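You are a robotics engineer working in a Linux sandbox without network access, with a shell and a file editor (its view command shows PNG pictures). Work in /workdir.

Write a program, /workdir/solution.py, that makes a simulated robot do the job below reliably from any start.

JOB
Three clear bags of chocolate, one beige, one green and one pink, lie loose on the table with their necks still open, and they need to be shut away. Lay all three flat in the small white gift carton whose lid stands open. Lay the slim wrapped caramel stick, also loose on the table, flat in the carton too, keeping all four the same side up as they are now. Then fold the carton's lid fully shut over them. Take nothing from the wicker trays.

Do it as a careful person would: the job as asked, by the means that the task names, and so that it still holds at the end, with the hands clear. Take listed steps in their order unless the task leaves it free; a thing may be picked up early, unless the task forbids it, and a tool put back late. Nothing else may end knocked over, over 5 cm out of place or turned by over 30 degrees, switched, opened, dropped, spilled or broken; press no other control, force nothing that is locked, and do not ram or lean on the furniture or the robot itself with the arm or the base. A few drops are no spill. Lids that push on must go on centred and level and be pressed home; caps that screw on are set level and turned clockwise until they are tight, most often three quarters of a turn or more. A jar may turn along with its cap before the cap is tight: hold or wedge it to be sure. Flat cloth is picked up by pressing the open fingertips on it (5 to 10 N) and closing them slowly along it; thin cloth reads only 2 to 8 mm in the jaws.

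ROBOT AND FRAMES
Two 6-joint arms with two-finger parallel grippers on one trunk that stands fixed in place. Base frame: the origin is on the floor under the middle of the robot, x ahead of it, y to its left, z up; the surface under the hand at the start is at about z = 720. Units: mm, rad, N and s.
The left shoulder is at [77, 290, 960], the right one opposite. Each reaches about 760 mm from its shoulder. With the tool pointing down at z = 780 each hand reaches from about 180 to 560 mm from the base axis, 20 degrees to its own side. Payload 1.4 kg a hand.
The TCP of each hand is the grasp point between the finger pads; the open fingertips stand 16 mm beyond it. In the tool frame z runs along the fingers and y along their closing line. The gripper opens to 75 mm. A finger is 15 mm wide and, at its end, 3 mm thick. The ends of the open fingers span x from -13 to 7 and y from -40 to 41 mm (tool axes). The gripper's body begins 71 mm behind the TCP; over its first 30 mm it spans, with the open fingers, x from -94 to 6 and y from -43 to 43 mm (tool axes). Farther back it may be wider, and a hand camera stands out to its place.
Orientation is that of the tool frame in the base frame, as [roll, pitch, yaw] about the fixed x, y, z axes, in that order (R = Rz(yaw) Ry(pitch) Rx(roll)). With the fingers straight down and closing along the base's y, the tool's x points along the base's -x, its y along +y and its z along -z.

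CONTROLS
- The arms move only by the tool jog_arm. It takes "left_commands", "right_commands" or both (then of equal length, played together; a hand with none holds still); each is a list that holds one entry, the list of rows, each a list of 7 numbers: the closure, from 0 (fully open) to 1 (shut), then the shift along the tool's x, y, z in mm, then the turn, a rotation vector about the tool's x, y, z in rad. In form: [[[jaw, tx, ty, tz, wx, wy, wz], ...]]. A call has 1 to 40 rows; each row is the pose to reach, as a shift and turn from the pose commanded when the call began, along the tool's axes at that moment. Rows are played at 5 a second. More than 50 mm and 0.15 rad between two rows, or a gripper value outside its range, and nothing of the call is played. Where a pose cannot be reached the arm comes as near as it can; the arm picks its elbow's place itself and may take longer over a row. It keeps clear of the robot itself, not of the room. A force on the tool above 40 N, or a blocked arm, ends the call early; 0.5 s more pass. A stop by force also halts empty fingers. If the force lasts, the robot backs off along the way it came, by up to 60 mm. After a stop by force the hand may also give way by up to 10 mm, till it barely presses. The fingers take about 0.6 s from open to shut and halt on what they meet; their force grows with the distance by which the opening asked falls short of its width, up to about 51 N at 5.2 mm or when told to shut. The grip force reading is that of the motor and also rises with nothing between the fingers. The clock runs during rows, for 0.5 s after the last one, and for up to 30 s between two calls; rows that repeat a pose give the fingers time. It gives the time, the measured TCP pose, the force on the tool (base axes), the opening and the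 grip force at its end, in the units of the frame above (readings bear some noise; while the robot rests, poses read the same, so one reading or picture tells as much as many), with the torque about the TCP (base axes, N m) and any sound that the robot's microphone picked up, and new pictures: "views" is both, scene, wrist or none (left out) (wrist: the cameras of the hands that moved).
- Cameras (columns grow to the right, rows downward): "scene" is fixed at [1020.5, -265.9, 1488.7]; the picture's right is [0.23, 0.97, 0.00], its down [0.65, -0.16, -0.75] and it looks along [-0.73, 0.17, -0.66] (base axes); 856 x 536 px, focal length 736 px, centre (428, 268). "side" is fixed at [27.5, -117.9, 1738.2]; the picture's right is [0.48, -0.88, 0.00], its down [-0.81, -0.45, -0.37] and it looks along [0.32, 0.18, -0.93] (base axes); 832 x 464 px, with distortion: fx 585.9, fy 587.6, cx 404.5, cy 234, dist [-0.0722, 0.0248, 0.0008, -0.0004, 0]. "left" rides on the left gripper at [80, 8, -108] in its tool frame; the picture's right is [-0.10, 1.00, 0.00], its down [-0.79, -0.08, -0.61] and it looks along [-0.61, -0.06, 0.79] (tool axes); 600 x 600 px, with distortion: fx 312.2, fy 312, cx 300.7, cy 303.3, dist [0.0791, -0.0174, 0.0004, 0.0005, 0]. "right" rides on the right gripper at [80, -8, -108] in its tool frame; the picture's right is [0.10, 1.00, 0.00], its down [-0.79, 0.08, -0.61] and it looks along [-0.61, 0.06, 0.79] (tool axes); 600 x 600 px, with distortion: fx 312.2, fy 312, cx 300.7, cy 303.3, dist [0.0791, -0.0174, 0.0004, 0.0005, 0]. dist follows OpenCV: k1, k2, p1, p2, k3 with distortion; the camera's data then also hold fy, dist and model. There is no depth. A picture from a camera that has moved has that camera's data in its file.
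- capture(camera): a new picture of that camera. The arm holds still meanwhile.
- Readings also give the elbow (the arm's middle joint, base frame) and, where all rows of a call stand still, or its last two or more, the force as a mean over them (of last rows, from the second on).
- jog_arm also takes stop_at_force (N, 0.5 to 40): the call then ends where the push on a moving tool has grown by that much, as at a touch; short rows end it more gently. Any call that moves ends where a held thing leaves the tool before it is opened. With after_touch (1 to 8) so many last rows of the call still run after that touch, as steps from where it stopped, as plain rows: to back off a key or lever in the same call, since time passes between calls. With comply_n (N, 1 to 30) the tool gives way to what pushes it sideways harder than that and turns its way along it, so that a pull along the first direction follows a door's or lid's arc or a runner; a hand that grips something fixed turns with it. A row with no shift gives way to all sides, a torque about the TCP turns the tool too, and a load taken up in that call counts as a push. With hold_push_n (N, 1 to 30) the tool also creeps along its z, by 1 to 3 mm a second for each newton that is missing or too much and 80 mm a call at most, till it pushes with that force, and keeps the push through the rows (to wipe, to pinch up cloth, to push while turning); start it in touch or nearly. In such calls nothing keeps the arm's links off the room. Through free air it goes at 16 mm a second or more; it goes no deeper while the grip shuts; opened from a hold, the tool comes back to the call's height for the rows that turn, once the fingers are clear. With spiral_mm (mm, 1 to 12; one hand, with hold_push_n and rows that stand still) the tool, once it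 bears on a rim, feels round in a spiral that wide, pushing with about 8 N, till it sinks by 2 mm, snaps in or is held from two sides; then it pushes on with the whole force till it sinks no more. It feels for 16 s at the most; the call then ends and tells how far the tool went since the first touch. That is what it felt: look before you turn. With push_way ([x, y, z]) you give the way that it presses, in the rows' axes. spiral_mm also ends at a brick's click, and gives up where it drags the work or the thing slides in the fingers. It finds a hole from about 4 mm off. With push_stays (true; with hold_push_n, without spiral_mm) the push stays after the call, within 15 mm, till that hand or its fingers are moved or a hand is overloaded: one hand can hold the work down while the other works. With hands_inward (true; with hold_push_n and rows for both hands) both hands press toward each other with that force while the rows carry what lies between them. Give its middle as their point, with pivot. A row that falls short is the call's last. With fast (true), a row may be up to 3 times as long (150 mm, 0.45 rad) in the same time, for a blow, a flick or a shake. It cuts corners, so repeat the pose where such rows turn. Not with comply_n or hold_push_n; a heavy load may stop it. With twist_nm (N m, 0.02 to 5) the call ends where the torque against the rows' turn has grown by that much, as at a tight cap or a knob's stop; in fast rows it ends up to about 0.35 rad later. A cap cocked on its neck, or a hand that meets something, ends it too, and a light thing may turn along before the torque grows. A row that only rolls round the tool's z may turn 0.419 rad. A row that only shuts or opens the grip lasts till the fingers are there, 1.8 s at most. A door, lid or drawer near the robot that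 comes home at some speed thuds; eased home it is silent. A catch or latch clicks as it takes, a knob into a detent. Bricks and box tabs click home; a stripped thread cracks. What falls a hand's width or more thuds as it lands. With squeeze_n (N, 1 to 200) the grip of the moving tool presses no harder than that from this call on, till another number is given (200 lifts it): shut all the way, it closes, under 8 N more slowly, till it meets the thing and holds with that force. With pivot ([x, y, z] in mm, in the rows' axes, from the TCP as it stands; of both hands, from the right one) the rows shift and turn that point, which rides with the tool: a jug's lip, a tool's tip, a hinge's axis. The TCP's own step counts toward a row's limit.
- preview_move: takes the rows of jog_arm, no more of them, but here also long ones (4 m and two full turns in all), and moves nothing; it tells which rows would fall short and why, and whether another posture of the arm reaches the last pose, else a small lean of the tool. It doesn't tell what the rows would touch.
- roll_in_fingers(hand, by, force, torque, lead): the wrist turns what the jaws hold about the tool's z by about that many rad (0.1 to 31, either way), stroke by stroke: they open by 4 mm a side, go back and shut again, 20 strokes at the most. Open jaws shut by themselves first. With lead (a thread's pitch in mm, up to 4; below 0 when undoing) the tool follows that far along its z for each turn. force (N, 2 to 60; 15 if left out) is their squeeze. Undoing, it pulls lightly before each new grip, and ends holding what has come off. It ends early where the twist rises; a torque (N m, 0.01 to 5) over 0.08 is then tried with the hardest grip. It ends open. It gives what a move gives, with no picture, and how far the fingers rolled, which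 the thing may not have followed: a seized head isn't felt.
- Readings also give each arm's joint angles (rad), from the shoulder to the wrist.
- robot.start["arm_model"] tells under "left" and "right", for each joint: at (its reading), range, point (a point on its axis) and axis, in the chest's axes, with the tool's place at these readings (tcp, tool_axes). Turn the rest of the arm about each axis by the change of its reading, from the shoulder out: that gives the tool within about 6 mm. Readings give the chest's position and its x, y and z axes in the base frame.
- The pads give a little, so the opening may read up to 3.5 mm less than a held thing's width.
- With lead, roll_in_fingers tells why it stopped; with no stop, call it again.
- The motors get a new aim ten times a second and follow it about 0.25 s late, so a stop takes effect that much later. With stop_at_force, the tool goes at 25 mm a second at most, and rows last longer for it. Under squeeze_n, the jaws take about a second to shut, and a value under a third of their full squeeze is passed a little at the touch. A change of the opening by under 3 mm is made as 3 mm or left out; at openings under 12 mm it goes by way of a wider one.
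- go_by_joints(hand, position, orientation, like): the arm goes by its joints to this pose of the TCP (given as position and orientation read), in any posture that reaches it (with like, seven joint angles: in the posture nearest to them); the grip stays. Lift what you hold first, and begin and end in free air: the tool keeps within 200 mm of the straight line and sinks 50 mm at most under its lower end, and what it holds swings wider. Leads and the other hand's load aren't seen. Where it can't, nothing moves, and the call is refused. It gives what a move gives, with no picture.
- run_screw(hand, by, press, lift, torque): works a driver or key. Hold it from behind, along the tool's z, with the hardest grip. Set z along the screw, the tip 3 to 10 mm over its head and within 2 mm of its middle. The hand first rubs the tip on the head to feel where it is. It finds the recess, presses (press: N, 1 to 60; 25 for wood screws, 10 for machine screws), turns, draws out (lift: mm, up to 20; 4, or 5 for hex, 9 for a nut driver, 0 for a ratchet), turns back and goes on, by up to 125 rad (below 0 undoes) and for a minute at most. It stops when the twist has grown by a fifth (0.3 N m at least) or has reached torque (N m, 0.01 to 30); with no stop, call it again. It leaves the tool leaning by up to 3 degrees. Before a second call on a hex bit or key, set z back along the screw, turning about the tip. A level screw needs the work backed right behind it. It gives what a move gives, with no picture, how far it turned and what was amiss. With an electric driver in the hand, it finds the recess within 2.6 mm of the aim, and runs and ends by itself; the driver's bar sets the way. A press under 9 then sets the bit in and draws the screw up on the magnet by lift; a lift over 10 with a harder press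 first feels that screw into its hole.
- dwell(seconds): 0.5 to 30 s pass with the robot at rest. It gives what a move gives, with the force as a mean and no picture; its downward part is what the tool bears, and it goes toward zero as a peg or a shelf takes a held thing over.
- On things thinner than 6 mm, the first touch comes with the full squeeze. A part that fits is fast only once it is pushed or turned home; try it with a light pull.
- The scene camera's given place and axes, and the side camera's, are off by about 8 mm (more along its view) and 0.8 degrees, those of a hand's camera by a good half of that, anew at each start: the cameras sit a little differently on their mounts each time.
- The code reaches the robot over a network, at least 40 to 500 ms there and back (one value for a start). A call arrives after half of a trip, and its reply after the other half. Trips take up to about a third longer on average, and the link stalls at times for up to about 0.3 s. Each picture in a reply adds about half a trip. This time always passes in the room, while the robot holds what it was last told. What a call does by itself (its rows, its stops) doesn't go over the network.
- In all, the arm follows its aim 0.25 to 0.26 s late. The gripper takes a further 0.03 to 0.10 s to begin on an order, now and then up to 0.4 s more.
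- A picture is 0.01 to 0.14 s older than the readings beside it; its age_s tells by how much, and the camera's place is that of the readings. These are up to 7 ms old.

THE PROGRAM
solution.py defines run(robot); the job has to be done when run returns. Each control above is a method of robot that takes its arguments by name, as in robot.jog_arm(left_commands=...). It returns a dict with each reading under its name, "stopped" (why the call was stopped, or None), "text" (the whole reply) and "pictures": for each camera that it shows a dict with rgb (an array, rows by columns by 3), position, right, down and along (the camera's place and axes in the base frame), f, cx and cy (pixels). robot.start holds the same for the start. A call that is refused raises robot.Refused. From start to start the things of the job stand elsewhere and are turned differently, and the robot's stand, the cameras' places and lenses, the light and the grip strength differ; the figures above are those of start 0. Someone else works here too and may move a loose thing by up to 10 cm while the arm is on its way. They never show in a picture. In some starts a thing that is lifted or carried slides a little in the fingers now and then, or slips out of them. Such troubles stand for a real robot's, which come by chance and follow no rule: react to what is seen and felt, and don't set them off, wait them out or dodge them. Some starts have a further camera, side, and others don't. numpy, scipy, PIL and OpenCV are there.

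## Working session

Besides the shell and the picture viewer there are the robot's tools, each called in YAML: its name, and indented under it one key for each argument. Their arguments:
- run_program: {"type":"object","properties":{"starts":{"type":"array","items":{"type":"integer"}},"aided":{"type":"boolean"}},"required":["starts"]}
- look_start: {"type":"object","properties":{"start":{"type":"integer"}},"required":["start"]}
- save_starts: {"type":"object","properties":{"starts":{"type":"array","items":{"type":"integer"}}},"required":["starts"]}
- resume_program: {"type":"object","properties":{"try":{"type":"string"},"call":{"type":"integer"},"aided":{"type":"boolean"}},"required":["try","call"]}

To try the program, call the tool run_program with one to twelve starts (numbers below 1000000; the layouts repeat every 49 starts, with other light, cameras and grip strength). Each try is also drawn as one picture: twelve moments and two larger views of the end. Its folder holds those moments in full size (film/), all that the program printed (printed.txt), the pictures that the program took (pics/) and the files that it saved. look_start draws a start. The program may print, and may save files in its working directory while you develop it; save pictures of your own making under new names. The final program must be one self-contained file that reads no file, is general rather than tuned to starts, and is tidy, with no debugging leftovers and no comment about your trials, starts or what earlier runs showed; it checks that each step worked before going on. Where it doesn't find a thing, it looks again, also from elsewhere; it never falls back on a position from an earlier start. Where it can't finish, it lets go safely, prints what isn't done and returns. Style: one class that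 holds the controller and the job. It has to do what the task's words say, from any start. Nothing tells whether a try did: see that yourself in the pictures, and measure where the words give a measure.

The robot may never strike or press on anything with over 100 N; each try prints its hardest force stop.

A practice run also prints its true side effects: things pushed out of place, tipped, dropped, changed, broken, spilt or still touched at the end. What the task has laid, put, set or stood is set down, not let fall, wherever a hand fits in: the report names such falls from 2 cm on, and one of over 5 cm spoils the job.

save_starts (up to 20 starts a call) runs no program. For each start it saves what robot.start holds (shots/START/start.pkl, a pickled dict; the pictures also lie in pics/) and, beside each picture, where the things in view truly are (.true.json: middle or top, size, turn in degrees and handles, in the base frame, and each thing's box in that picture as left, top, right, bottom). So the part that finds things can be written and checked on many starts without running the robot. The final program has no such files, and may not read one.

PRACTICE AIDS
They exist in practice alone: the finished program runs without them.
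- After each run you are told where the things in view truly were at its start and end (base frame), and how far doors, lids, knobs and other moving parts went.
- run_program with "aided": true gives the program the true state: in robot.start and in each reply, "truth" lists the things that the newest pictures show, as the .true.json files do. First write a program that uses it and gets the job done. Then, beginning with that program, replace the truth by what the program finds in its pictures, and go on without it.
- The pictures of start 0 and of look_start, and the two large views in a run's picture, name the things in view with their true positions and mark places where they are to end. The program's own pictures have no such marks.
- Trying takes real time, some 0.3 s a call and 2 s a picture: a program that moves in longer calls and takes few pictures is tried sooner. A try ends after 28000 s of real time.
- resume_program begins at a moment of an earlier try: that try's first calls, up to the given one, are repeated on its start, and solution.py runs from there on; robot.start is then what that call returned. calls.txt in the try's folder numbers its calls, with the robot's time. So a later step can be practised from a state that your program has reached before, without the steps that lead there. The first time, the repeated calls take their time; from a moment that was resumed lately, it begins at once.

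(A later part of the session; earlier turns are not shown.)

run_program:
  starts: [3038,3041,3042,3043,3046,3048]

```text
start 3038: the program ran to its end; ended at 529 s after 194 calls; force stops 0; side effects: none; picture: runs/044_start3038/film.png
truly, at the start (base frame, mm): filled almond bag middle [447.0, -143.0, 724.0], turned -49.0 degrees; gift carton top [327.0, 29.0, 722.0], turned -52.0 degrees; filled matcha bag middle [320.0, -224.0, 724.0], turned 28.0 degrees; filled strawberry bag middle [353.0, 208.0, 724.0], turned -82.0 degrees; spare caramel slim stick middle [586.0, 219.0, 723.0], turned 42.0 degrees; gift carton lid middle [379.0, -38.0, 810.0], turned to 120.1 degrees (shut 0.0, open 150.0); gift carton middle [327.0, 29.0, 739.0], turned -52.0 degrees; berry cake middle [382.0, -406.0, 760.0], turned -84.0 degrees; berry cake middle [411.0, -403.0, 759.0], turned -85.0 degrees; lemon cake middle [447.0, -396.0, 762.0], turned -84.0 degrees; lemon cake middle [476.0, -391.0, 762.0], turned -85.0 degrees; blueberry name card middle [630.0, -193.0, 734.0], turned -87.0 degrees; lemon cake middle [506.0, -388.0, 764.0], turned -85.0 degrees; cake menu card middle [352.0, -454.0, 757.0], turned -85.0 degrees; caramel name card middle [635.0, -261.0, 734.0], turned -87.0 degrees; pistachio cake middle [394.0, -461.0, 761.0], turned -85.0 degrees
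truly, at the end (base frame, mm): filled almond bag middle [324.0, 26.0, 728.0], turned -51.0 degrees; gift carton top [326.0, 30.0, 722.0], turned -52.0 degrees; filled matcha bag middle [322.0, 32.0, 745.0], turned 127.0 degrees; filled strawberry bag middle [326.0, 29.0, 737.0], turned -53.0 degrees; spare caramel slim stick middle [332.0, 40.0, 753.0], turned -53.0 degrees; gift carton lid middle [324.0, 33.0, 759.0], turned to -0.0 degrees (shut 0.0, open 150.0); berry cake middle [382.0, -406.0, 760.0], turned -84.0 degrees; berry cake middle [411.0, -403.0, 759.0], turned -85.0 degrees; lemon cake middle [447.0, -396.0, 762.0], turned -84.0 degrees; cake menu card middle [352.0, -454.0, 757.0], turned -85.0 degrees; lemon cake middle [476.0, -391.0, 762.0], turned -85.0 degrees; pistachio cake middle [394.0, -461.0, 761.0], turned -85.0 degrees; pistachio cake middle [424.0, -458.0, 761.0], turned -85.0 degrees; lemon cake middle [506.0, -388.0, 764.0], turned -85.0 degrees; white cake middle [454.0, -450.0, 762.0], turned -85.0 degrees; white cake middle [486.0, -445.0, 764.0], turned -85.0 degrees
truly, parts that move: gift carton lid turns from 0 (shut) to 150 (open) degrees: 120.1 at the start, -0 to 120.8 on the way, -0 at the end; spray bottle trigger turns from 0 (shut) to 20 (open) degrees: -0 at the start, -0 to -0 on the way, -0 at the end
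The job is done.

start 3041: the program ran to its end; ended at 555 s after 230 calls; force stops 0; side effects: none; picture: runs/044_start3041/film.png
truly, at the start (base frame, mm): filled almond bag middle [313.0, -59.0, 724.0], turned -84.0 degrees; gift carton top [327.0, 117.0, 722.0], turned 165.0 degrees; filled matcha bag middle [360.0, -175.0, 724.0], turned -161.0 degrees; filled strawberry bag middle [242.0, 368.0, 724.0], turned 11.0 degrees; spare caramel slim stick middle [528.0, 216.0, 723.0], turned 60.0 degrees; gift carton lid middle [246.0, 138.0, 810.0], turned to 120.1 degrees (shut 0.0, open 150.0); cake menu card middle [373.0, -432.0, 757.0], turned -87.0 degrees; berry cake middle [404.0, -385.0, 760.0], turned -86.0 degrees; pistachio cake middle [415.0, -441.0, 761.0], turned -87.0 degrees; berry cake middle [434.0, -383.0, 759.0], turned -87.0 degrees; pistachio cake middle [444.0, -439.0, 761.0], turned -87.0 degrees; tart menu card middle [379.0, -530.0, 749.0], turned -87.0 degrees; lemon cake middle [470.0, -377.0, 762.0], turned -86.0 degrees; white cake middle [475.0, -431.0, 762.0], turned -87.0 degrees; dark cake middle [457.0, -491.0, 757.0], turned -86.0 degrees; milk tart middle [419.0, -547.0, 760.0], turned -87.0 degrees
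truly, at the end (base frame, mm): filled almond bag middle [326.0, 117.0, 737.0], turned 165.0 degrees; gift carton top [328.0, 116.0, 722.0], turned 165.0 degrees; filled matcha bag middle [325.0, 115.0, 728.0], turned -14.0 degrees; filled strawberry bag middle [328.0, 117.0, 745.0], turned 165.0 degrees; spare caramel slim stick middle [327.0, 123.0, 753.0], turned -15.0 degrees; gift carton lid middle [331.0, 115.0, 759.0], turned to -0.0 degrees (shut 0.0, open 150.0); berry cake middle [404.0, -385.0, 760.0], turned -86.0 degrees; berry cake middle [434.0, -383.0, 759.0], turned -87.0 degrees; cake menu card middle [373.0, -432.0, 757.0], turned -87.0 degrees; lemon cake middle [470.0, -377.0, 762.0], turned -86.0 degrees; pistachio cake middle [415.0, -441.0, 761.0], turned -87.0 degrees; pistachio cake middle [444.0, -439.0, 761.0], turned -87.0 degrees; lemon cake middle [499.0, -374.0, 762.0], turned -87.0 degrees; white cake middle [475.0, -431.0, 762.0], turned -87.0 degrees; lemon cake middle [529.0, -372.0, 764.0], turned -87.0 degrees; white cake middle [507.0, -427.0, 764.0], turned -87.0 degrees
truly, parts that move: gift carton lid turns from 0 (shut) to 150 (open) degrees: 120.1 at the start, -0 to 120.6 on the way, -0 at the end
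Setback: the bag is not where it was seen.
The job is done.

start 3042: the program ran to its end; ended at 708 s after 303 calls; force stops 0; side effects: none; picture: runs/044_start3042/film.png
truly, at the start (base frame, mm): filled almond bag middle [236.0, -280.0, 724.0], turned 172.0 degrees; gift carton top [300.0, -4.0, 722.0], turned -179.0 degrees; filled matcha bag middle [422.0, -215.0, 724.0], turned -120.0 degrees; filled strawberry bag middle [333.0, 204.0, 724.0], turned -59.0 degrees; spare caramel slim stick middle [484.0, 237.0, 723.0], turned -152.0 degrees; gift carton lid middle [216.0, -5.0, 810.0], turned to 120.1 degrees (shut 0.0, open 150.0); gift carton middle [300.0, -4.0, 739.0], turned -179.0 degrees; blueberry name card middle [577.0, -239.0, 734.0], turned -87.0 degrees; lemon cake middle [393.0, -441.0, 762.0], turned -85.0 degrees; berry cake middle [357.0, -448.0, 759.0], turned -85.0 degrees; berry cake middle [327.0, -451.0, 760.0], turned -84.0 degrees; blueberry chocolate bar middle [628.0, -238.0, 755.0], turned -91.0 degrees; lemon cake middle [422.0, -436.0, 762.0], turned -85.0 degrees; lemon cake middle [451.0, -433.0, 764.0], turned -85.0 degrees; caramel name card middle [582.0, -307.0, 734.0], turned -87.0 degrees; blueberry chocolate bar middle [649.0, -241.0, 756.0], turned -92.0 degrees
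truly, at the end (base frame, mm): filled almond bag middle [332.0, -8.0, 745.0], turned -174.0 degrees; gift carton top [334.0, -5.0, 722.0], turned -175.0 degrees; filled matcha bag middle [333.0, -3.0, 728.0], turned 4.0 degrees; filled strawberry bag middle [332.0, -5.0, 737.0], turned -177.0 degrees; spare caramel slim stick middle [334.0, -9.0, 753.0], turned -176.0 degrees; gift carton lid middle [338.0, -5.0, 759.0], turned to -0.0 degrees (shut 0.0, open 150.0); lemon cake middle [393.0, -441.0, 762.0], turned -85.0 degrees; berry cake middle [327.0, -451.0, 760.0], turned -84.0 degrees; berry cake middle [357.0, -448.0, 759.0], turned -85.0 degrees; lemon cake middle [422.0, -436.0, 762.0], turned -85.0 degrees; lemon cake middle [451.0, -433.0, 764.0], turned -85.0 degrees; cake menu card middle [298.0, -498.0, 757.0], turned -85.0 degrees; white cake middle [400.0, -495.0, 762.0], turned -85.0 degrees; pistachio cake middle [339.0, -506.0, 761.0], turned -85.0 degrees; pistachio cake middle [369.0, -503.0, 761.0], turned -85.0 degrees; white cake middle [431.0, -490.0, 764.0], turned -85.0 degrees
truly, parts that move: gift carton lid turns from 0 (shut) to 150 (open) degrees: 120.1 at the start, -0 to 120.9 on the way, -0 at the end; spray bottle trigger turns from 0 (shut) to 20 (open) degrees: -0 at the start, -0 to -0 on the way, -0 at the end
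Setback: the right arm was stopped: stopped in row 40 (right hand): the held thing left the tool; the commanded pose is now the measured one.
Setback: the left arm was stopped: stopped in row 27 (left hand): the held thing left the tool; the commanded pose is now the measured one.
The job is done.

start 3043: the program ran to its end; ended at 490 s after 207 calls; force stops 0; side effects: none; picture: runs/044_start3043/film.png
truly, at the start (base frame, mm): filled almond bag middle [284.0, -63.0, 724.0], turned -123.0 degrees; gift carton top [331.0, 106.0, 722.0], turned -54.0 degrees; filled matcha bag middle [447.0, -182.0, 724.0], turned 83.0 degrees; filled strawberry bag middle [251.0, 397.0, 724.0], turned -19.0 degrees; spare caramel slim stick middle [421.0, 337.0, 723.0], turned 46.0 degrees; gift carton lid middle [380.0, 38.0, 810.0], turned to 120.1 degrees (shut 0.0, open 150.0); gift carton middle [331.0, 106.0, 739.0], turned -54.0 degrees; sponge middle [522.0, 491.0, 736.0]; spray bottle trigger middle [649.0, 518.0, 945.0], turned to -0.0 degrees (shut 0.0, open 20.0); blueberry name card middle [575.0, -195.0, 734.0], turned -89.0 degrees; berry cake middle [320.0, -399.0, 760.0], turned -86.0 degrees; berry cake middle [350.0, -397.0, 759.0], turned -87.0 degrees; lemon cake middle [386.0, -391.0, 762.0], turned -86.0 degrees; lemon cake middle [415.0, -388.0, 762.0], turned -87.0 degrees; lemon cake middle [444.0, -385.0, 764.0], turned -86.0 degrees; blueberry chocolate bar middle [626.0, -195.0, 755.0], turned -93.0 degrees
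truly, at the end (base frame, mm): filled almond bag middle [328.0, 112.0, 745.0], turned -53.0 degrees; gift carton top [329.0, 110.0, 722.0], turned -54.0 degrees; filled matcha bag middle [333.0, 108.0, 728.0], turned 126.0 degrees; filled strawberry bag middle [331.0, 107.0, 737.0], turned -54.0 degrees; spare caramel slim stick middle [334.0, 116.0, 753.0], turned -53.0 degrees; gift carton lid middle [327.0, 113.0, 759.0], turned to -0.0 degrees (shut 0.0, open 150.0); berry cake middle [320.0, -399.0, 760.0], turned -86.0 degrees; berry cake middle [350.0, -397.0, 759.0], turned -87.0 degrees; lemon cake middle [386.0, -391.0, 762.0], turned -86.0 degrees; lemon cake middle [415.0, -388.0, 762.0], turned -87.0 degrees; lemon cake middle [444.0, -385.0, 764.0], turned -86.0 degrees; pistachio cake middle [331.0, -455.0, 761.0], turned -87.0 degrees; white cake middle [391.0, -445.0, 762.0], turned -87.0 degrees; pistachio cake middle [360.0, -453.0, 761.0], turned -87.0 degrees; cake menu card middle [289.0, -446.0, 757.0], turned -87.0 degrees; white cake middle [423.0, -441.0, 764.0], turned -86.0 degrees
truly, parts that move: gift carton lid turns from 0 (shut) to 150 (open) degrees: 120.1 at the start, -0 to 120.7 on the way, -0 at the end; spray bottle trigger turns from 0 (shut) to 20 (open) degrees: -0 at the start, -0 to -0 on the way, -0 at the end
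The job is done.

start 3046: the program ran to its end; ended at 580 s after 228 calls; force stops 0; side effects: none; picture: runs/044_start3046/film.png
truly, at the start (base frame, mm): filled almond bag middle [434.0, -136.0, 724.0], turned -158.0 degrees; gift carton top [479.0, 56.0, 722.0], turned -113.0 degrees; filled matcha bag middle [541.0, -234.0, 724.0], turned 3.0 degrees; filled strawberry bag middle [442.0, 255.0, 724.0], turned 55.0 degrees; spare caramel slim stick middle [686.0, 237.0, 723.0], turned -42.0 degrees; gift carton lid middle [447.0, -21.0, 810.0], turned to 120.1 degrees (shut 0.0, open 150.0); gift carton middle [479.0, 56.0, 739.0], turned -113.0 degrees; berry cake middle [535.0, -434.0, 760.0], turned -88.0 degrees
truly, at the end (base frame, mm): filled almond bag middle [489.0, 61.0, 737.0], turned 66.0 degrees; gift carton top [479.0, 55.0, 722.0], turned -113.0 degrees; filled matcha bag middle [488.0, 56.0, 745.0], turned 67.0 degrees; filled strawberry bag middle [479.0, 54.0, 728.0], turned 68.0 degrees; spare caramel slim stick middle [485.0, 53.0, 753.0], turned -113.0 degrees; gift carton lid middle [480.0, 58.0, 759.0], turned to -0.0 degrees (shut 0.0, open 150.0); berry cake middle [535.0, -434.0, 760.0], turned -88.0 degrees; cake menu card middle [502.0, -480.0, 757.0], turned -88.0 degrees; berry cake middle [564.0, -433.0, 759.0], turned -88.0 degrees; pistachio cake middle [544.0, -490.0, 761.0], turned -88.0 degrees; lemon cake middle [601.0, -428.0, 762.0], turned -88.0 degrees; pistachio cake middle [573.0, -489.0, 761.0], turned -89.0 degrees; gift carton middle [479.0, 55.0, 739.0], turned -113.0 degrees; lemon cake middle [630.0, -425.0, 762.0], turned -88.0 degrees; white cake middle [604.0, -482.0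, 762.0], turned -88.0 degrees; tart menu card middle [506.0, -579.0, 749.0], turned -89.0 degrees
truly, parts that move: gift carton lid turns from 0 (shut) to 150 (open) degrees: 120.1 at the start, -0 to 120.7 on the way, -0 at the end; spray bottle trigger turns from 0 (shut) to 20 (open) degrees: -0 at the start, -0 to -0 on the way, -0 at the end
The job is done.

start 3048: the program ran to its end; ended at 569 s after 216 calls; force stops 0; side effects: none; picture: runs/044_start3048/film.png
truly, at the start (base frame, mm): filled almond bag middle [223.0, 20.0, 724.0], turned -167.0 degrees; gift carton top [323.0, 123.0, 722.0], turned -1.0 degrees; filled matcha bag middle [329.0, -159.0, 724.0], turned 144.0 degrees; filled strawberry bag middle [246.0, 367.0, 724.0], turned 123.0 degrees; spare caramel slim stick middle [451.0, 332.0, 723.0], turned -67.0 degrees; gift carton lid middle [407.0, 122.0, 810.0], turned to 120.1 degrees (shut 0.0, open 150.0); gift carton middle [323.0, 123.0, 739.0], turned -1.0 degrees; sponge middle [515.0, 498.0, 736.0]; spray bottle trigger middle [641.0, 529.0, 945.0], turned to -0.0 degrees (shut 0.0, open 20.0); blueberry name card middle [589.0, -186.0, 734.0], turned -87.0 degrees; berry cake middle [341.0, -398.0, 760.0], turned -84.0 degrees; berry cake middle [370.0, -395.0, 759.0], turned -85.0 degrees
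truly, at the end (base frame, mm): filled almond bag middle [317.0, 127.0, 745.0], turned 179.0 degrees; gift carton top [323.0, 125.0, 722.0], turned -1.0 degrees; filled matcha bag middle [323.0, 122.0, 728.0], turned 178.0 degrees; filled strawberry bag middle [320.0, 124.0, 737.0], turned 0.0 degrees; spare caramel slim stick middle [319.0, 122.0, 753.0], turned 178.0 degrees; gift carton lid middle [320.0, 125.0, 759.0], turned to -0.0 degrees (shut 0.0, open 150.0); berry cake middle [341.0, -398.0, 760.0], turned -84.0 degrees; berry cake middle [370.0, -395.0, 759.0], turned -85.0 degrees; lemon cake middle [406.0, -388.0, 762.0], turned -84.0 degrees; lemon cake middle [435.0, -384.0, 762.0], turned -85.0 degrees; cake menu card middle [311.0, -446.0, 757.0], turned -85.0 degrees; lemon cake middle [464.0, -381.0, 764.0], turned -85.0 degrees; pistachio cake middle [353.0, -454.0, 761.0], turned -85.0 degrees; pistachio cake middle [383.0, -451.0, 761.0], turned -85.0 degrees; white cake middle [413.0, -442.0, 762.0], turned -85.0 degrees; white cake middle [445.0, -437.0, 764.0], turned -85.0 degrees
truly, parts that move: gift carton lid turns from 0 (shut) to 150 (open) degrees: 120.1 at the start, -0 to 120.7 on the way, -0 at the end; spray bottle trigger turns from 0 (shut) to 20 (open) degrees: -0 at the start, -0 to -0 on the way, -0 at the end
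The job is done.
```

run_program:
  starts: [3049,3050,3052,3053,3054,3055]

```text
start 3049: the program ran to its end; ended at 455 s after 194 calls; force stops 0; side effects: none; picture: runs/045_start3049/film.png
truly, at the start (base frame, mm): filled almond bag middle [428.0, 67.0, 724.0], turned 105.0 degrees; gift carton top [332.0, 207.0, 722.0], turned 131.0 degrees; filled matcha bag middle [355.0, -149.0, 724.0], turned -104.0 degrees; filled strawberry bag middle [375.0, 515.0, 724.0], turned -30.0 degrees; spare caramel slim stick middle [617.0, 376.0, 723.0], turned -34.0 degrees; gift carton lid middle [276.0, 270.0, 810.0], turned to 120.2 degrees (shut 0.0, open 150.0); berry cake middle [408.0, -359.0, 760.0], turned -84.0 degrees; cake menu card middle [379.0, -407.0, 757.0], turned -84.0 degrees; berry cake middle [437.0, -356.0, 759.0], turned -84.0 degrees; pistachio cake middle [421.0, -414.0, 761.0], turned -84.0 degrees; gift carton middle [332.0, 207.0, 739.0], turned 131.0 degrees; lemon cake middle [473.0, -348.0, 762.0], turned -84.0 degrees; pistachio cake middle [450.0, -411.0, 761.0], turned -84.0 degrees; lemon cake middle [502.0, -343.0, 762.0], turned -84.0 degrees; white cake middle [481.0, -402.0, 762.0], turned -84.0 degrees; white cake middle [512.0, -397.0, 764.0], turned -84.0 degrees
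truly, at the end (base frame, mm): filled almond bag middle [333.0, 209.0, 737.0], turned 132.0 degrees; gift carton top [332.0, 207.0, 722.0], turned 131.0 degrees; filled matcha bag middle [335.0, 212.0, 745.0], turned -48.0 degrees; filled strawberry bag middle [331.0, 207.0, 728.0], turned -49.0 degrees; spare caramel slim stick middle [332.0, 205.0, 753.0], turned -49.0 degrees; gift carton lid middle [334.0, 204.0, 759.0], turned to -0.0 degrees (shut 0.0, open 150.0); berry cake middle [408.0, -359.0, 760.0], turned -84.0 degrees; cake menu card middle [379.0, -407.0, 757.0], turned -84.0 degrees; berry cake middle [437.0, -356.0, 759.0], turned -84.0 degrees; pistachio cake middle [421.0, -414.0, 761.0], turned -84.0 degrees; gift carton middle [332.0, 207.0, 739.0], turned 131.0 degrees; lemon cake middle [473.0, -348.0, 762.0], turned -84.0 degrees; pistachio cake middle [450.0, -411.0, 761.0], turned -84.0 degrees; lemon cake middle [502.0, -343.0, 762.0], turned -84.0 degrees; white cake middle [481.0, -402.0, 762.0], turned -84.0 degrees; lemon cake middle [531.0, -340.0, 764.0], turned -84.0 degrees
truly, parts that move: gift carton lid turns from 0 (shut) to 150 (open) degrees: 120.2 at the start, -0 to 120.5 on the way, -0 at the end; spray bottle trigger turns from 0 (shut) to 20 (open) degrees: -0 at the start, -0 to -0 on the way, -0 at the end
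The job is done.

start 3050: the program ran to its end; ended at 706 s after 302 calls; force stops 0; side effects: none; picture: runs/045_start3050/film.png
truly, at the start (base frame, mm): filled almond bag middle [324.0, -216.0, 724.0], turned -108.0 degrees; gift carton top [366.0, 16.0, 722.0], turned 144.0 degrees; filled matcha bag middle [557.0, -275.0, 724.0], turned 155.0 degrees; filled strawberry bag middle [414.0, 210.0, 724.0], turned 154.0 degrees; spare caramel slim stick middle [562.0, 214.0, 723.0], turned 114.0 degrees; gift carton lid middle [298.0, 66.0, 810.0], turned to 120.1 degrees (shut 0.0, open 150.0); gift carton middle [366.0, 16.0, 739.0], turned 144.0 degrees; berry cake middle [459.0, -482.0, 760.0], turned -83.0 degrees; berry cake middle [488.0, -479.0, 759.0], turned -84.0 degrees
truly, at the end (base frame, mm): filled almond bag middle [363.0, 22.0, 745.0], turned -33.0 degrees; gift carton top [367.0, 16.0, 722.0], turned 144.0 degrees; filled matcha bag middle [369.0, 20.0, 737.0], turned -35.0 degrees; filled strawberry bag middle [366.0, 18.0, 728.0], turned 142.0 degrees; spare caramel slim stick middle [361.0, 12.0, 753.0], turned 143.0 degrees; gift carton lid middle [370.0, 14.0, 759.0], turned to -0.0 degrees (shut 0.0, open 150.0); berry cake middle [459.0, -482.0, 760.0], turned -83.0 degrees; berry cake middle [488.0, -479.0, 759.0], turned -84.0 degrees; cake menu card middle [430.0, -531.0, 757.0], turned -84.0 degrees; lemon cake middle [524.0, -471.0, 762.0], turned -83.0 degrees; lemon cake middle [552.0, -466.0, 762.0], turned -83.0 degrees; pistachio cake middle [472.0, -537.0, 761.0], turned -83.0 degrees; pistachio cake middle [502.0, -534.0, 761.0], turned -84.0 degrees; lemon cake middle [582.0, -462.0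, 764.0], turned -83.0 degrees; white cake middle [532.0, -524.0, 762.0], turned -83.0 degrees; gift carton middle [367.0, 16.0, 739.0], turned 144.0 degrees
truly, parts that move: gift carton lid turns from 0 (shut) to 150 (open) degrees: 120.1 at the start, -0 to 120.9 on the way, -0 at the end; spray bottle trigger turns from 0 (shut) to 20 (open) degrees: -0 at the start, -0 to -0 on the way, -0 at the end
Setback: the right arm was stopped: stopped in row 3 (right hand): the held thing left the tool; the commanded pose is now the measured one.
The job is done.

start 3052: the program ran to its end; ended at 534 s after 223 calls; force stops 0; side effects: none; picture: runs/045_start3052/film.png
truly, at the start (base frame, mm): filled almond bag middle [348.0, -98.0, 724.0], turned -92.0 degrees; gift carton top [307.0, 45.0, 722.0], turned 178.0 degrees; filled matcha bag middle [300.0, -295.0, 724.0], turned 34.0 degrees; filled strawberry bag middle [284.0, 209.0, 724.0], turned -5.0 degrees; spare caramel slim stick middle [545.0, 90.0, 723.0], turned -94.0 degrees; gift carton lid middle [223.0, 47.0, 810.0], turned to 120.1 degrees (shut 0.0, open 150.0); gift carton middle [307.0, 45.0, 739.0], turned 178.0 degrees; berry cake middle [350.0, -475.0, 760.0], turned -89.0 degrees; blueberry name card middle [615.0, -284.0, 734.0], turned -92.0 degrees; berry cake middle [379.0, -474.0, 759.0], turned -90.0 degrees; lemon cake middle [416.0, -470.0, 762.0], turned -89.0 degrees; lemon cake middle [445.0, -468.0, 762.0], turned -90.0 degrees; lemon cake middle [475.0, -467.0, 764.0], turned -89.0 degrees
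truly, at the end (base frame, mm): filled almond bag middle [345.0, 42.0, 737.0], turned -178.0 degrees; gift carton top [344.0, 42.0, 722.0], turned -178.0 degrees; filled matcha bag middle [344.0, 43.0, 745.0], turned -179.0 degrees; filled strawberry bag middle [343.0, 44.0, 728.0], turned -179.0 degrees; spare caramel slim stick middle [344.0, 36.0, 753.0], turned -178.0 degrees; gift carton lid middle [348.0, 43.0, 759.0], turned to -0.0 degrees (shut 0.0, open 150.0); berry cake middle [350.0, -475.0, 760.0], turned -89.0 degrees; berry cake middle [379.0, -474.0, 759.0], turned -90.0 degrees; lemon cake middle [416.0, -470.0, 762.0], turned -89.0 degrees; lemon cake middle [445.0, -468.0, 762.0], turned -90.0 degrees; lemon cake middle [475.0, -467.0, 764.0], turned -89.0 degrees; cake menu card middle [316.0, -520.0, 757.0], turned -90.0 degrees; pistachio cake middle [357.0, -531.0, 761.0], turned -90.0 degrees; pistachio cake middle [387.0, -531.0, 761.0], turned -90.0 degrees; white cake middle [418.0, -525.0, 762.0], turned -90.0 degrees; white cake middle [450.0, -522.0, 764.0], turned -89.0 degrees
truly, parts that move: gift carton lid turns from 0 (shut) to 150 (open) degrees: 120.1 at the start, -0 to 120.9 on the way, -0 at the end; spray bottle trigger turns from 0 (shut) to 20 (open) degrees: -0 at the start, -0 to -0 on the way, -0 at the end
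The job is done.

start 3053: the program ran to its end; ended at 488 s after 197 calls; force stops 0; side effects: none; picture: runs/045_start3053/film.png
truly, at the start (base frame, mm): filled almond bag middle [255.0, -67.0, 724.0], turned 82.0 degrees; gift carton top [412.0, 1.0, 722.0], turned -6.0 degrees; filled matcha bag middle [294.0, -265.0, 724.0], turned -109.0 degrees; filled strawberry bag middle [308.0, 227.0, 724.0], turned 18.0 degrees; spare caramel slim stick middle [446.0, 253.0, 723.0], turned -142.0 degrees; gift carton lid middle [495.0, -8.0, 810.0], turned to 120.1 degrees (shut 0.0, open 150.0); gift carton middle [412.0, 1.0, 739.0], turned -6.0 degrees; blueberry name card middle [547.0, -258.0, 734.0], turned -98.0 degrees; lemon cake middle [330.0, -423.0, 762.0], turned -95.0 degrees; berry cake middle [293.0, -423.0, 759.0], turned -96.0 degrees; berry cake middle [264.0, -421.0, 760.0], turned -95.0 degrees; lemon cake middle [359.0, -424.0, 762.0], turned -96.0 degrees; lemon cake middle [388.0, -426.0, 764.0], turned -95.0 degrees; sponge middle [601.0, 427.0, 736.0]; blueberry chocolate bar middle [597.0, -266.0, 755.0], turned -101.0 degrees; caramel name card middle [539.0, -326.0, 734.0], turned -97.0 degrees
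truly, at the end (base frame, mm): filled almond bag middle [418.0, -4.0, 737.0], turned 177.0 degrees; gift carton top [415.0, 5.0, 722.0], turned -6.0 degrees; filled matcha bag middle [415.0, 6.0, 745.0], turned -3.0 degrees; filled strawberry bag middle [416.0, 9.0, 728.0], turned -7.0 degrees; spare caramel slim stick middle [416.0, 1.0, 753.0], turned 176.0 degrees; gift carton lid middle [412.0, 6.0, 759.0], turned to -0.0 degrees (shut 0.0, open 150.0); lemon cake middle [330.0, -423.0, 762.0], turned -95.0 degrees; lemon cake middle [359.0, -424.0, 762.0], turned -96.0 degrees; berry cake middle [293.0, -423.0, 759.0], turned -96.0 degrees; lemon cake middle [388.0, -426.0, 764.0], turned -95.0 degrees; berry cake middle [264.0, -421.0, 760.0], turned -95.0 degrees; white cake middle [359.0, -478.0, 764.0], turned -95.0 degrees; white cake middle [327.0, -477.0, 762.0], turned -95.0 degrees; white cake middle [390.0, -481.0, 768.0], turned -95.0 degrees; pistachio cake middle [295.0, -480.0, 761.0], turned -96.0 degrees; pistachio cake middle [265.0, -477.0, 761.0], turned -95.0 degrees
truly, parts that move: gift carton lid turns from 0 (shut) to 150 (open) degrees: 120.1 at the start, -0 to 120.6 on the way, -0 at the end; spray bottle trigger turns from 0 (shut) to 20 (open) degrees: -0 at the start, -0 to -0 on the way, -0 at the end
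The job is done.

start 3054: the program ran to its end; ended at 540 s after 220 calls; force stops 0; side effects: none; picture: runs/045_start3054/film.png
truly, at the start (base frame, mm): filled almond bag middle [311.0, -25.0, 724.0], turned -87.0 degrees; gift carton top [358.0, 119.0, 722.0], turned -128.0 degrees; filled matcha bag middle [306.0, -138.0, 724.0], turned 47.0 degrees; filled strawberry bag middle [273.0, 395.0, 724.0], turned 27.0 degrees; spare caramel slim stick middle [592.0, 288.0, 723.0], turned 141.0 degrees; gift carton lid middle [306.0, 53.0, 810.0], turned to 120.1 degrees (shut 0.0, open 150.0); gift carton middle [358.0, 119.0, 739.0], turned -128.0 degrees; sponge middle [509.0, 430.0, 736.0]; spray bottle trigger middle [637.0, 454.0, 945.0], turned to -0.0 degrees (shut 0.0, open 20.0); spray bottle middle [669.0, 437.0, 855.0], turned -27.0 degrees; blueberry name card middle [550.0, -257.0, 734.0], turned -90.0 degrees
truly, at the end (base frame, mm): filled almond bag middle [355.0, 122.0, 745.0], turned 52.0 degrees; gift carton top [358.0, 119.0, 722.0], turned -128.0 degrees; filled matcha bag middle [358.0, 122.0, 737.0], turned 51.0 degrees; filled strawberry bag middle [357.0, 121.0, 728.0], turned 51.0 degrees; spare caramel slim stick middle [357.0, 119.0, 753.0], turned 51.0 degrees; gift carton lid middle [360.0, 122.0, 759.0], turned to -0.0 degrees (shut 0.0, open 150.0); lemon cake middle [357.0, -450.0, 762.0], turned -87.0 degrees; lemon cake middle [386.0, -447.0, 762.0], turned -88.0 degrees; berry cake middle [320.0, -455.0, 759.0], turned -88.0 degrees; berry cake middle [291.0, -457.0, 760.0], turned -87.0 degrees; lemon cake middle [415.0, -445.0, 764.0], turned -87.0 degrees; white cake middle [361.0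, -504.0, 762.0], turned -88.0 degrees; white cake middle [393.0, -501.0, 764.0], turned -87.0 degrees; pistachio cake middle [330.0, -511.0, 761.0], turned -88.0 degrees; white cake middle [424.0, -499.0, 768.0], turned -88.0 degrees; pistachio cake middle [300.0, -513.0, 761.0], turned -88.0 degrees
truly, parts that move: gift carton lid turns from 0 (shut) to 150 (open) degrees: 120.1 at the start, -0 to 120.6 on the way, -0 at the end; spray bottle trigger turns from 0 (shut) to 20 (open) degrees: -0 at the start, -0 to -0 on the way, -0 at the end
The job is done.

start 3055: the program ran to its end; ended at 429 s after 199 calls; force stops 0; side effects: none; picture: runs/045_start3055/film.png
truly, at the start (base frame, mm): filled almond bag middle [284.0, -179.0, 724.0], turned -84.0 degrees; gift carton top [357.0, 36.0, 722.0], turned 156.0 degrees; filled matcha bag middle [510.0, -154.0, 724.0], turned 178.0 degrees; filled strawberry bag middle [437.0, 201.0, 724.0], turned 80.0 degrees; spare caramel slim stick middle [630.0, 71.0, 723.0], turned -142.0 degrees; gift carton lid middle [281.0, 70.0, 810.0], turned to 120.1 degrees (shut 0.0, open 150.0); gift carton middle [357.0, 36.0, 739.0], turned 156.0 degrees; berry cake middle [364.0, -413.0, 760.0], turned -87.0 degrees; berry cake middle [394.0, -412.0, 759.0], turned -88.0 degrees; lemon cake middle [430.0, -406.0, 762.0], turned -87.0 degrees; lemon cake middle [459.0, -403.0, 762.0], turned -88.0 degrees; lemon cake middle [489.0, -402.0, 764.0], turned -87.0 degrees; blueberry name card middle [623.0, -213.0, 734.0], turned -90.0 degrees; cake menu card middle [332.0, -460.0, 757.0], turned -88.0 degrees; pistachio cake middle [374.0, -469.0, 761.0], turned -88.0 degrees; pistachio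 cake middle [403.0, -468.0, 761.0], turned -88.0 degrees
truly, at the end (base frame, mm): filled almond bag middle [358.0, 35.0, 745.0], turned -22.0 degrees; gift carton top [357.0, 36.0, 722.0], turned 156.0 degrees; filled matcha bag middle [359.0, 38.0, 737.0], turned 157.0 degrees; filled strawberry bag middle [357.0, 37.0, 728.0], turned -25.0 degrees; spare caramel slim stick middle [360.0, 37.0, 753.0], turned 157.0 degrees; gift carton lid middle [360.0, 35.0, 759.0], turned to -0.0 degrees (shut 0.0, open 150.0); berry cake middle [364.0, -413.0, 760.0], turned -87.0 degrees; berry cake middle [394.0, -412.0, 759.0], turned -88.0 degrees; lemon cake middle [430.0, -406.0, 762.0], turned -87.0 degrees; lemon cake middle [459.0, -403.0, 762.0], turned -88.0 degrees; cake menu card middle [332.0, -460.0, 757.0], turned -88.0 degrees; pistachio cake middle [374.0, -469.0, 761.0], turned -88.0 degrees; pistachio cake middle [403.0, -468.0, 761.0], turned -88.0 degrees; lemon cake middle [489.0, -402.0, 764.0], turned -87.0 degrees; white cake middle [434.0, -461.0, 762.0], turned -88.0 degrees; white cake middle [466.0, -457.0, 764.0], turned -87.0 degrees
truly, parts that move: gift carton lid turns from 0 (shut) to 150 (open) degrees: 120.1 at the start, -0 to 120.6 on the way, -0 at the end; spray bottle trigger turns from 0 (shut) to 20 (open) degrees: -0 at the start, -0 to -0 on the way, -0 at the end
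The job is done.
```

```bash
cd /workdir && rm -rf runs/*/pics; grep -c find_stray runs/04[45]*/out.txt | sed 's/runs.//; s/.out.txt//' | tr '\n' ' '
```

```text
044_start3038:0 044_start3041:0 044_start3042:2 044_start3043:0 044_start3046:0 044_start3048:0 045_start3049:0 045_start3050:2 045_start3052:0 045_start3053:0 045_start3054:0 045_start3055:0 
```

```bash
cd /workdir && cat build.sh && ./build.sh final && wc -l solution.py && awk 'length>110' solution.py | wc -l && diff -r src src_v7 && python3 -m pyflakes solution.py; grep -n -i -E "open\(|pickle|debug|trial|start [0-9]|TODO|truth|imwrite|save" solution.py
```

```text
#!/bin/sh
cd /workdir; cat src/a_head.py src/b_geo.py src/c_arm.py src/d_see.py src/e_plan.py src/f_job.py > prog.py
if [ "$1" = final ]; then cp prog.py solution.py; else cat prog.py src/dev.py > solution.py; fi
if [ "$1" = drop ]; then sed -i 's/^_DROP = \[\]/_G = np.random.default_rng(); _DROP = [None] * 3 + [_G.uniform(15, 70)]; _DROP[_G.integers(1, 3)] = _G.uniform(15, 70)/' solution.py; fi
python3 -c "import ast;ast.parse(open('solution.py').read())"; wc -l prog.py
1604 prog.py
1604 solution.py
0
782:        That is where no view sees the table, save on the robot's side of the table's near edge.
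python3.13: No module named pyflakes
```

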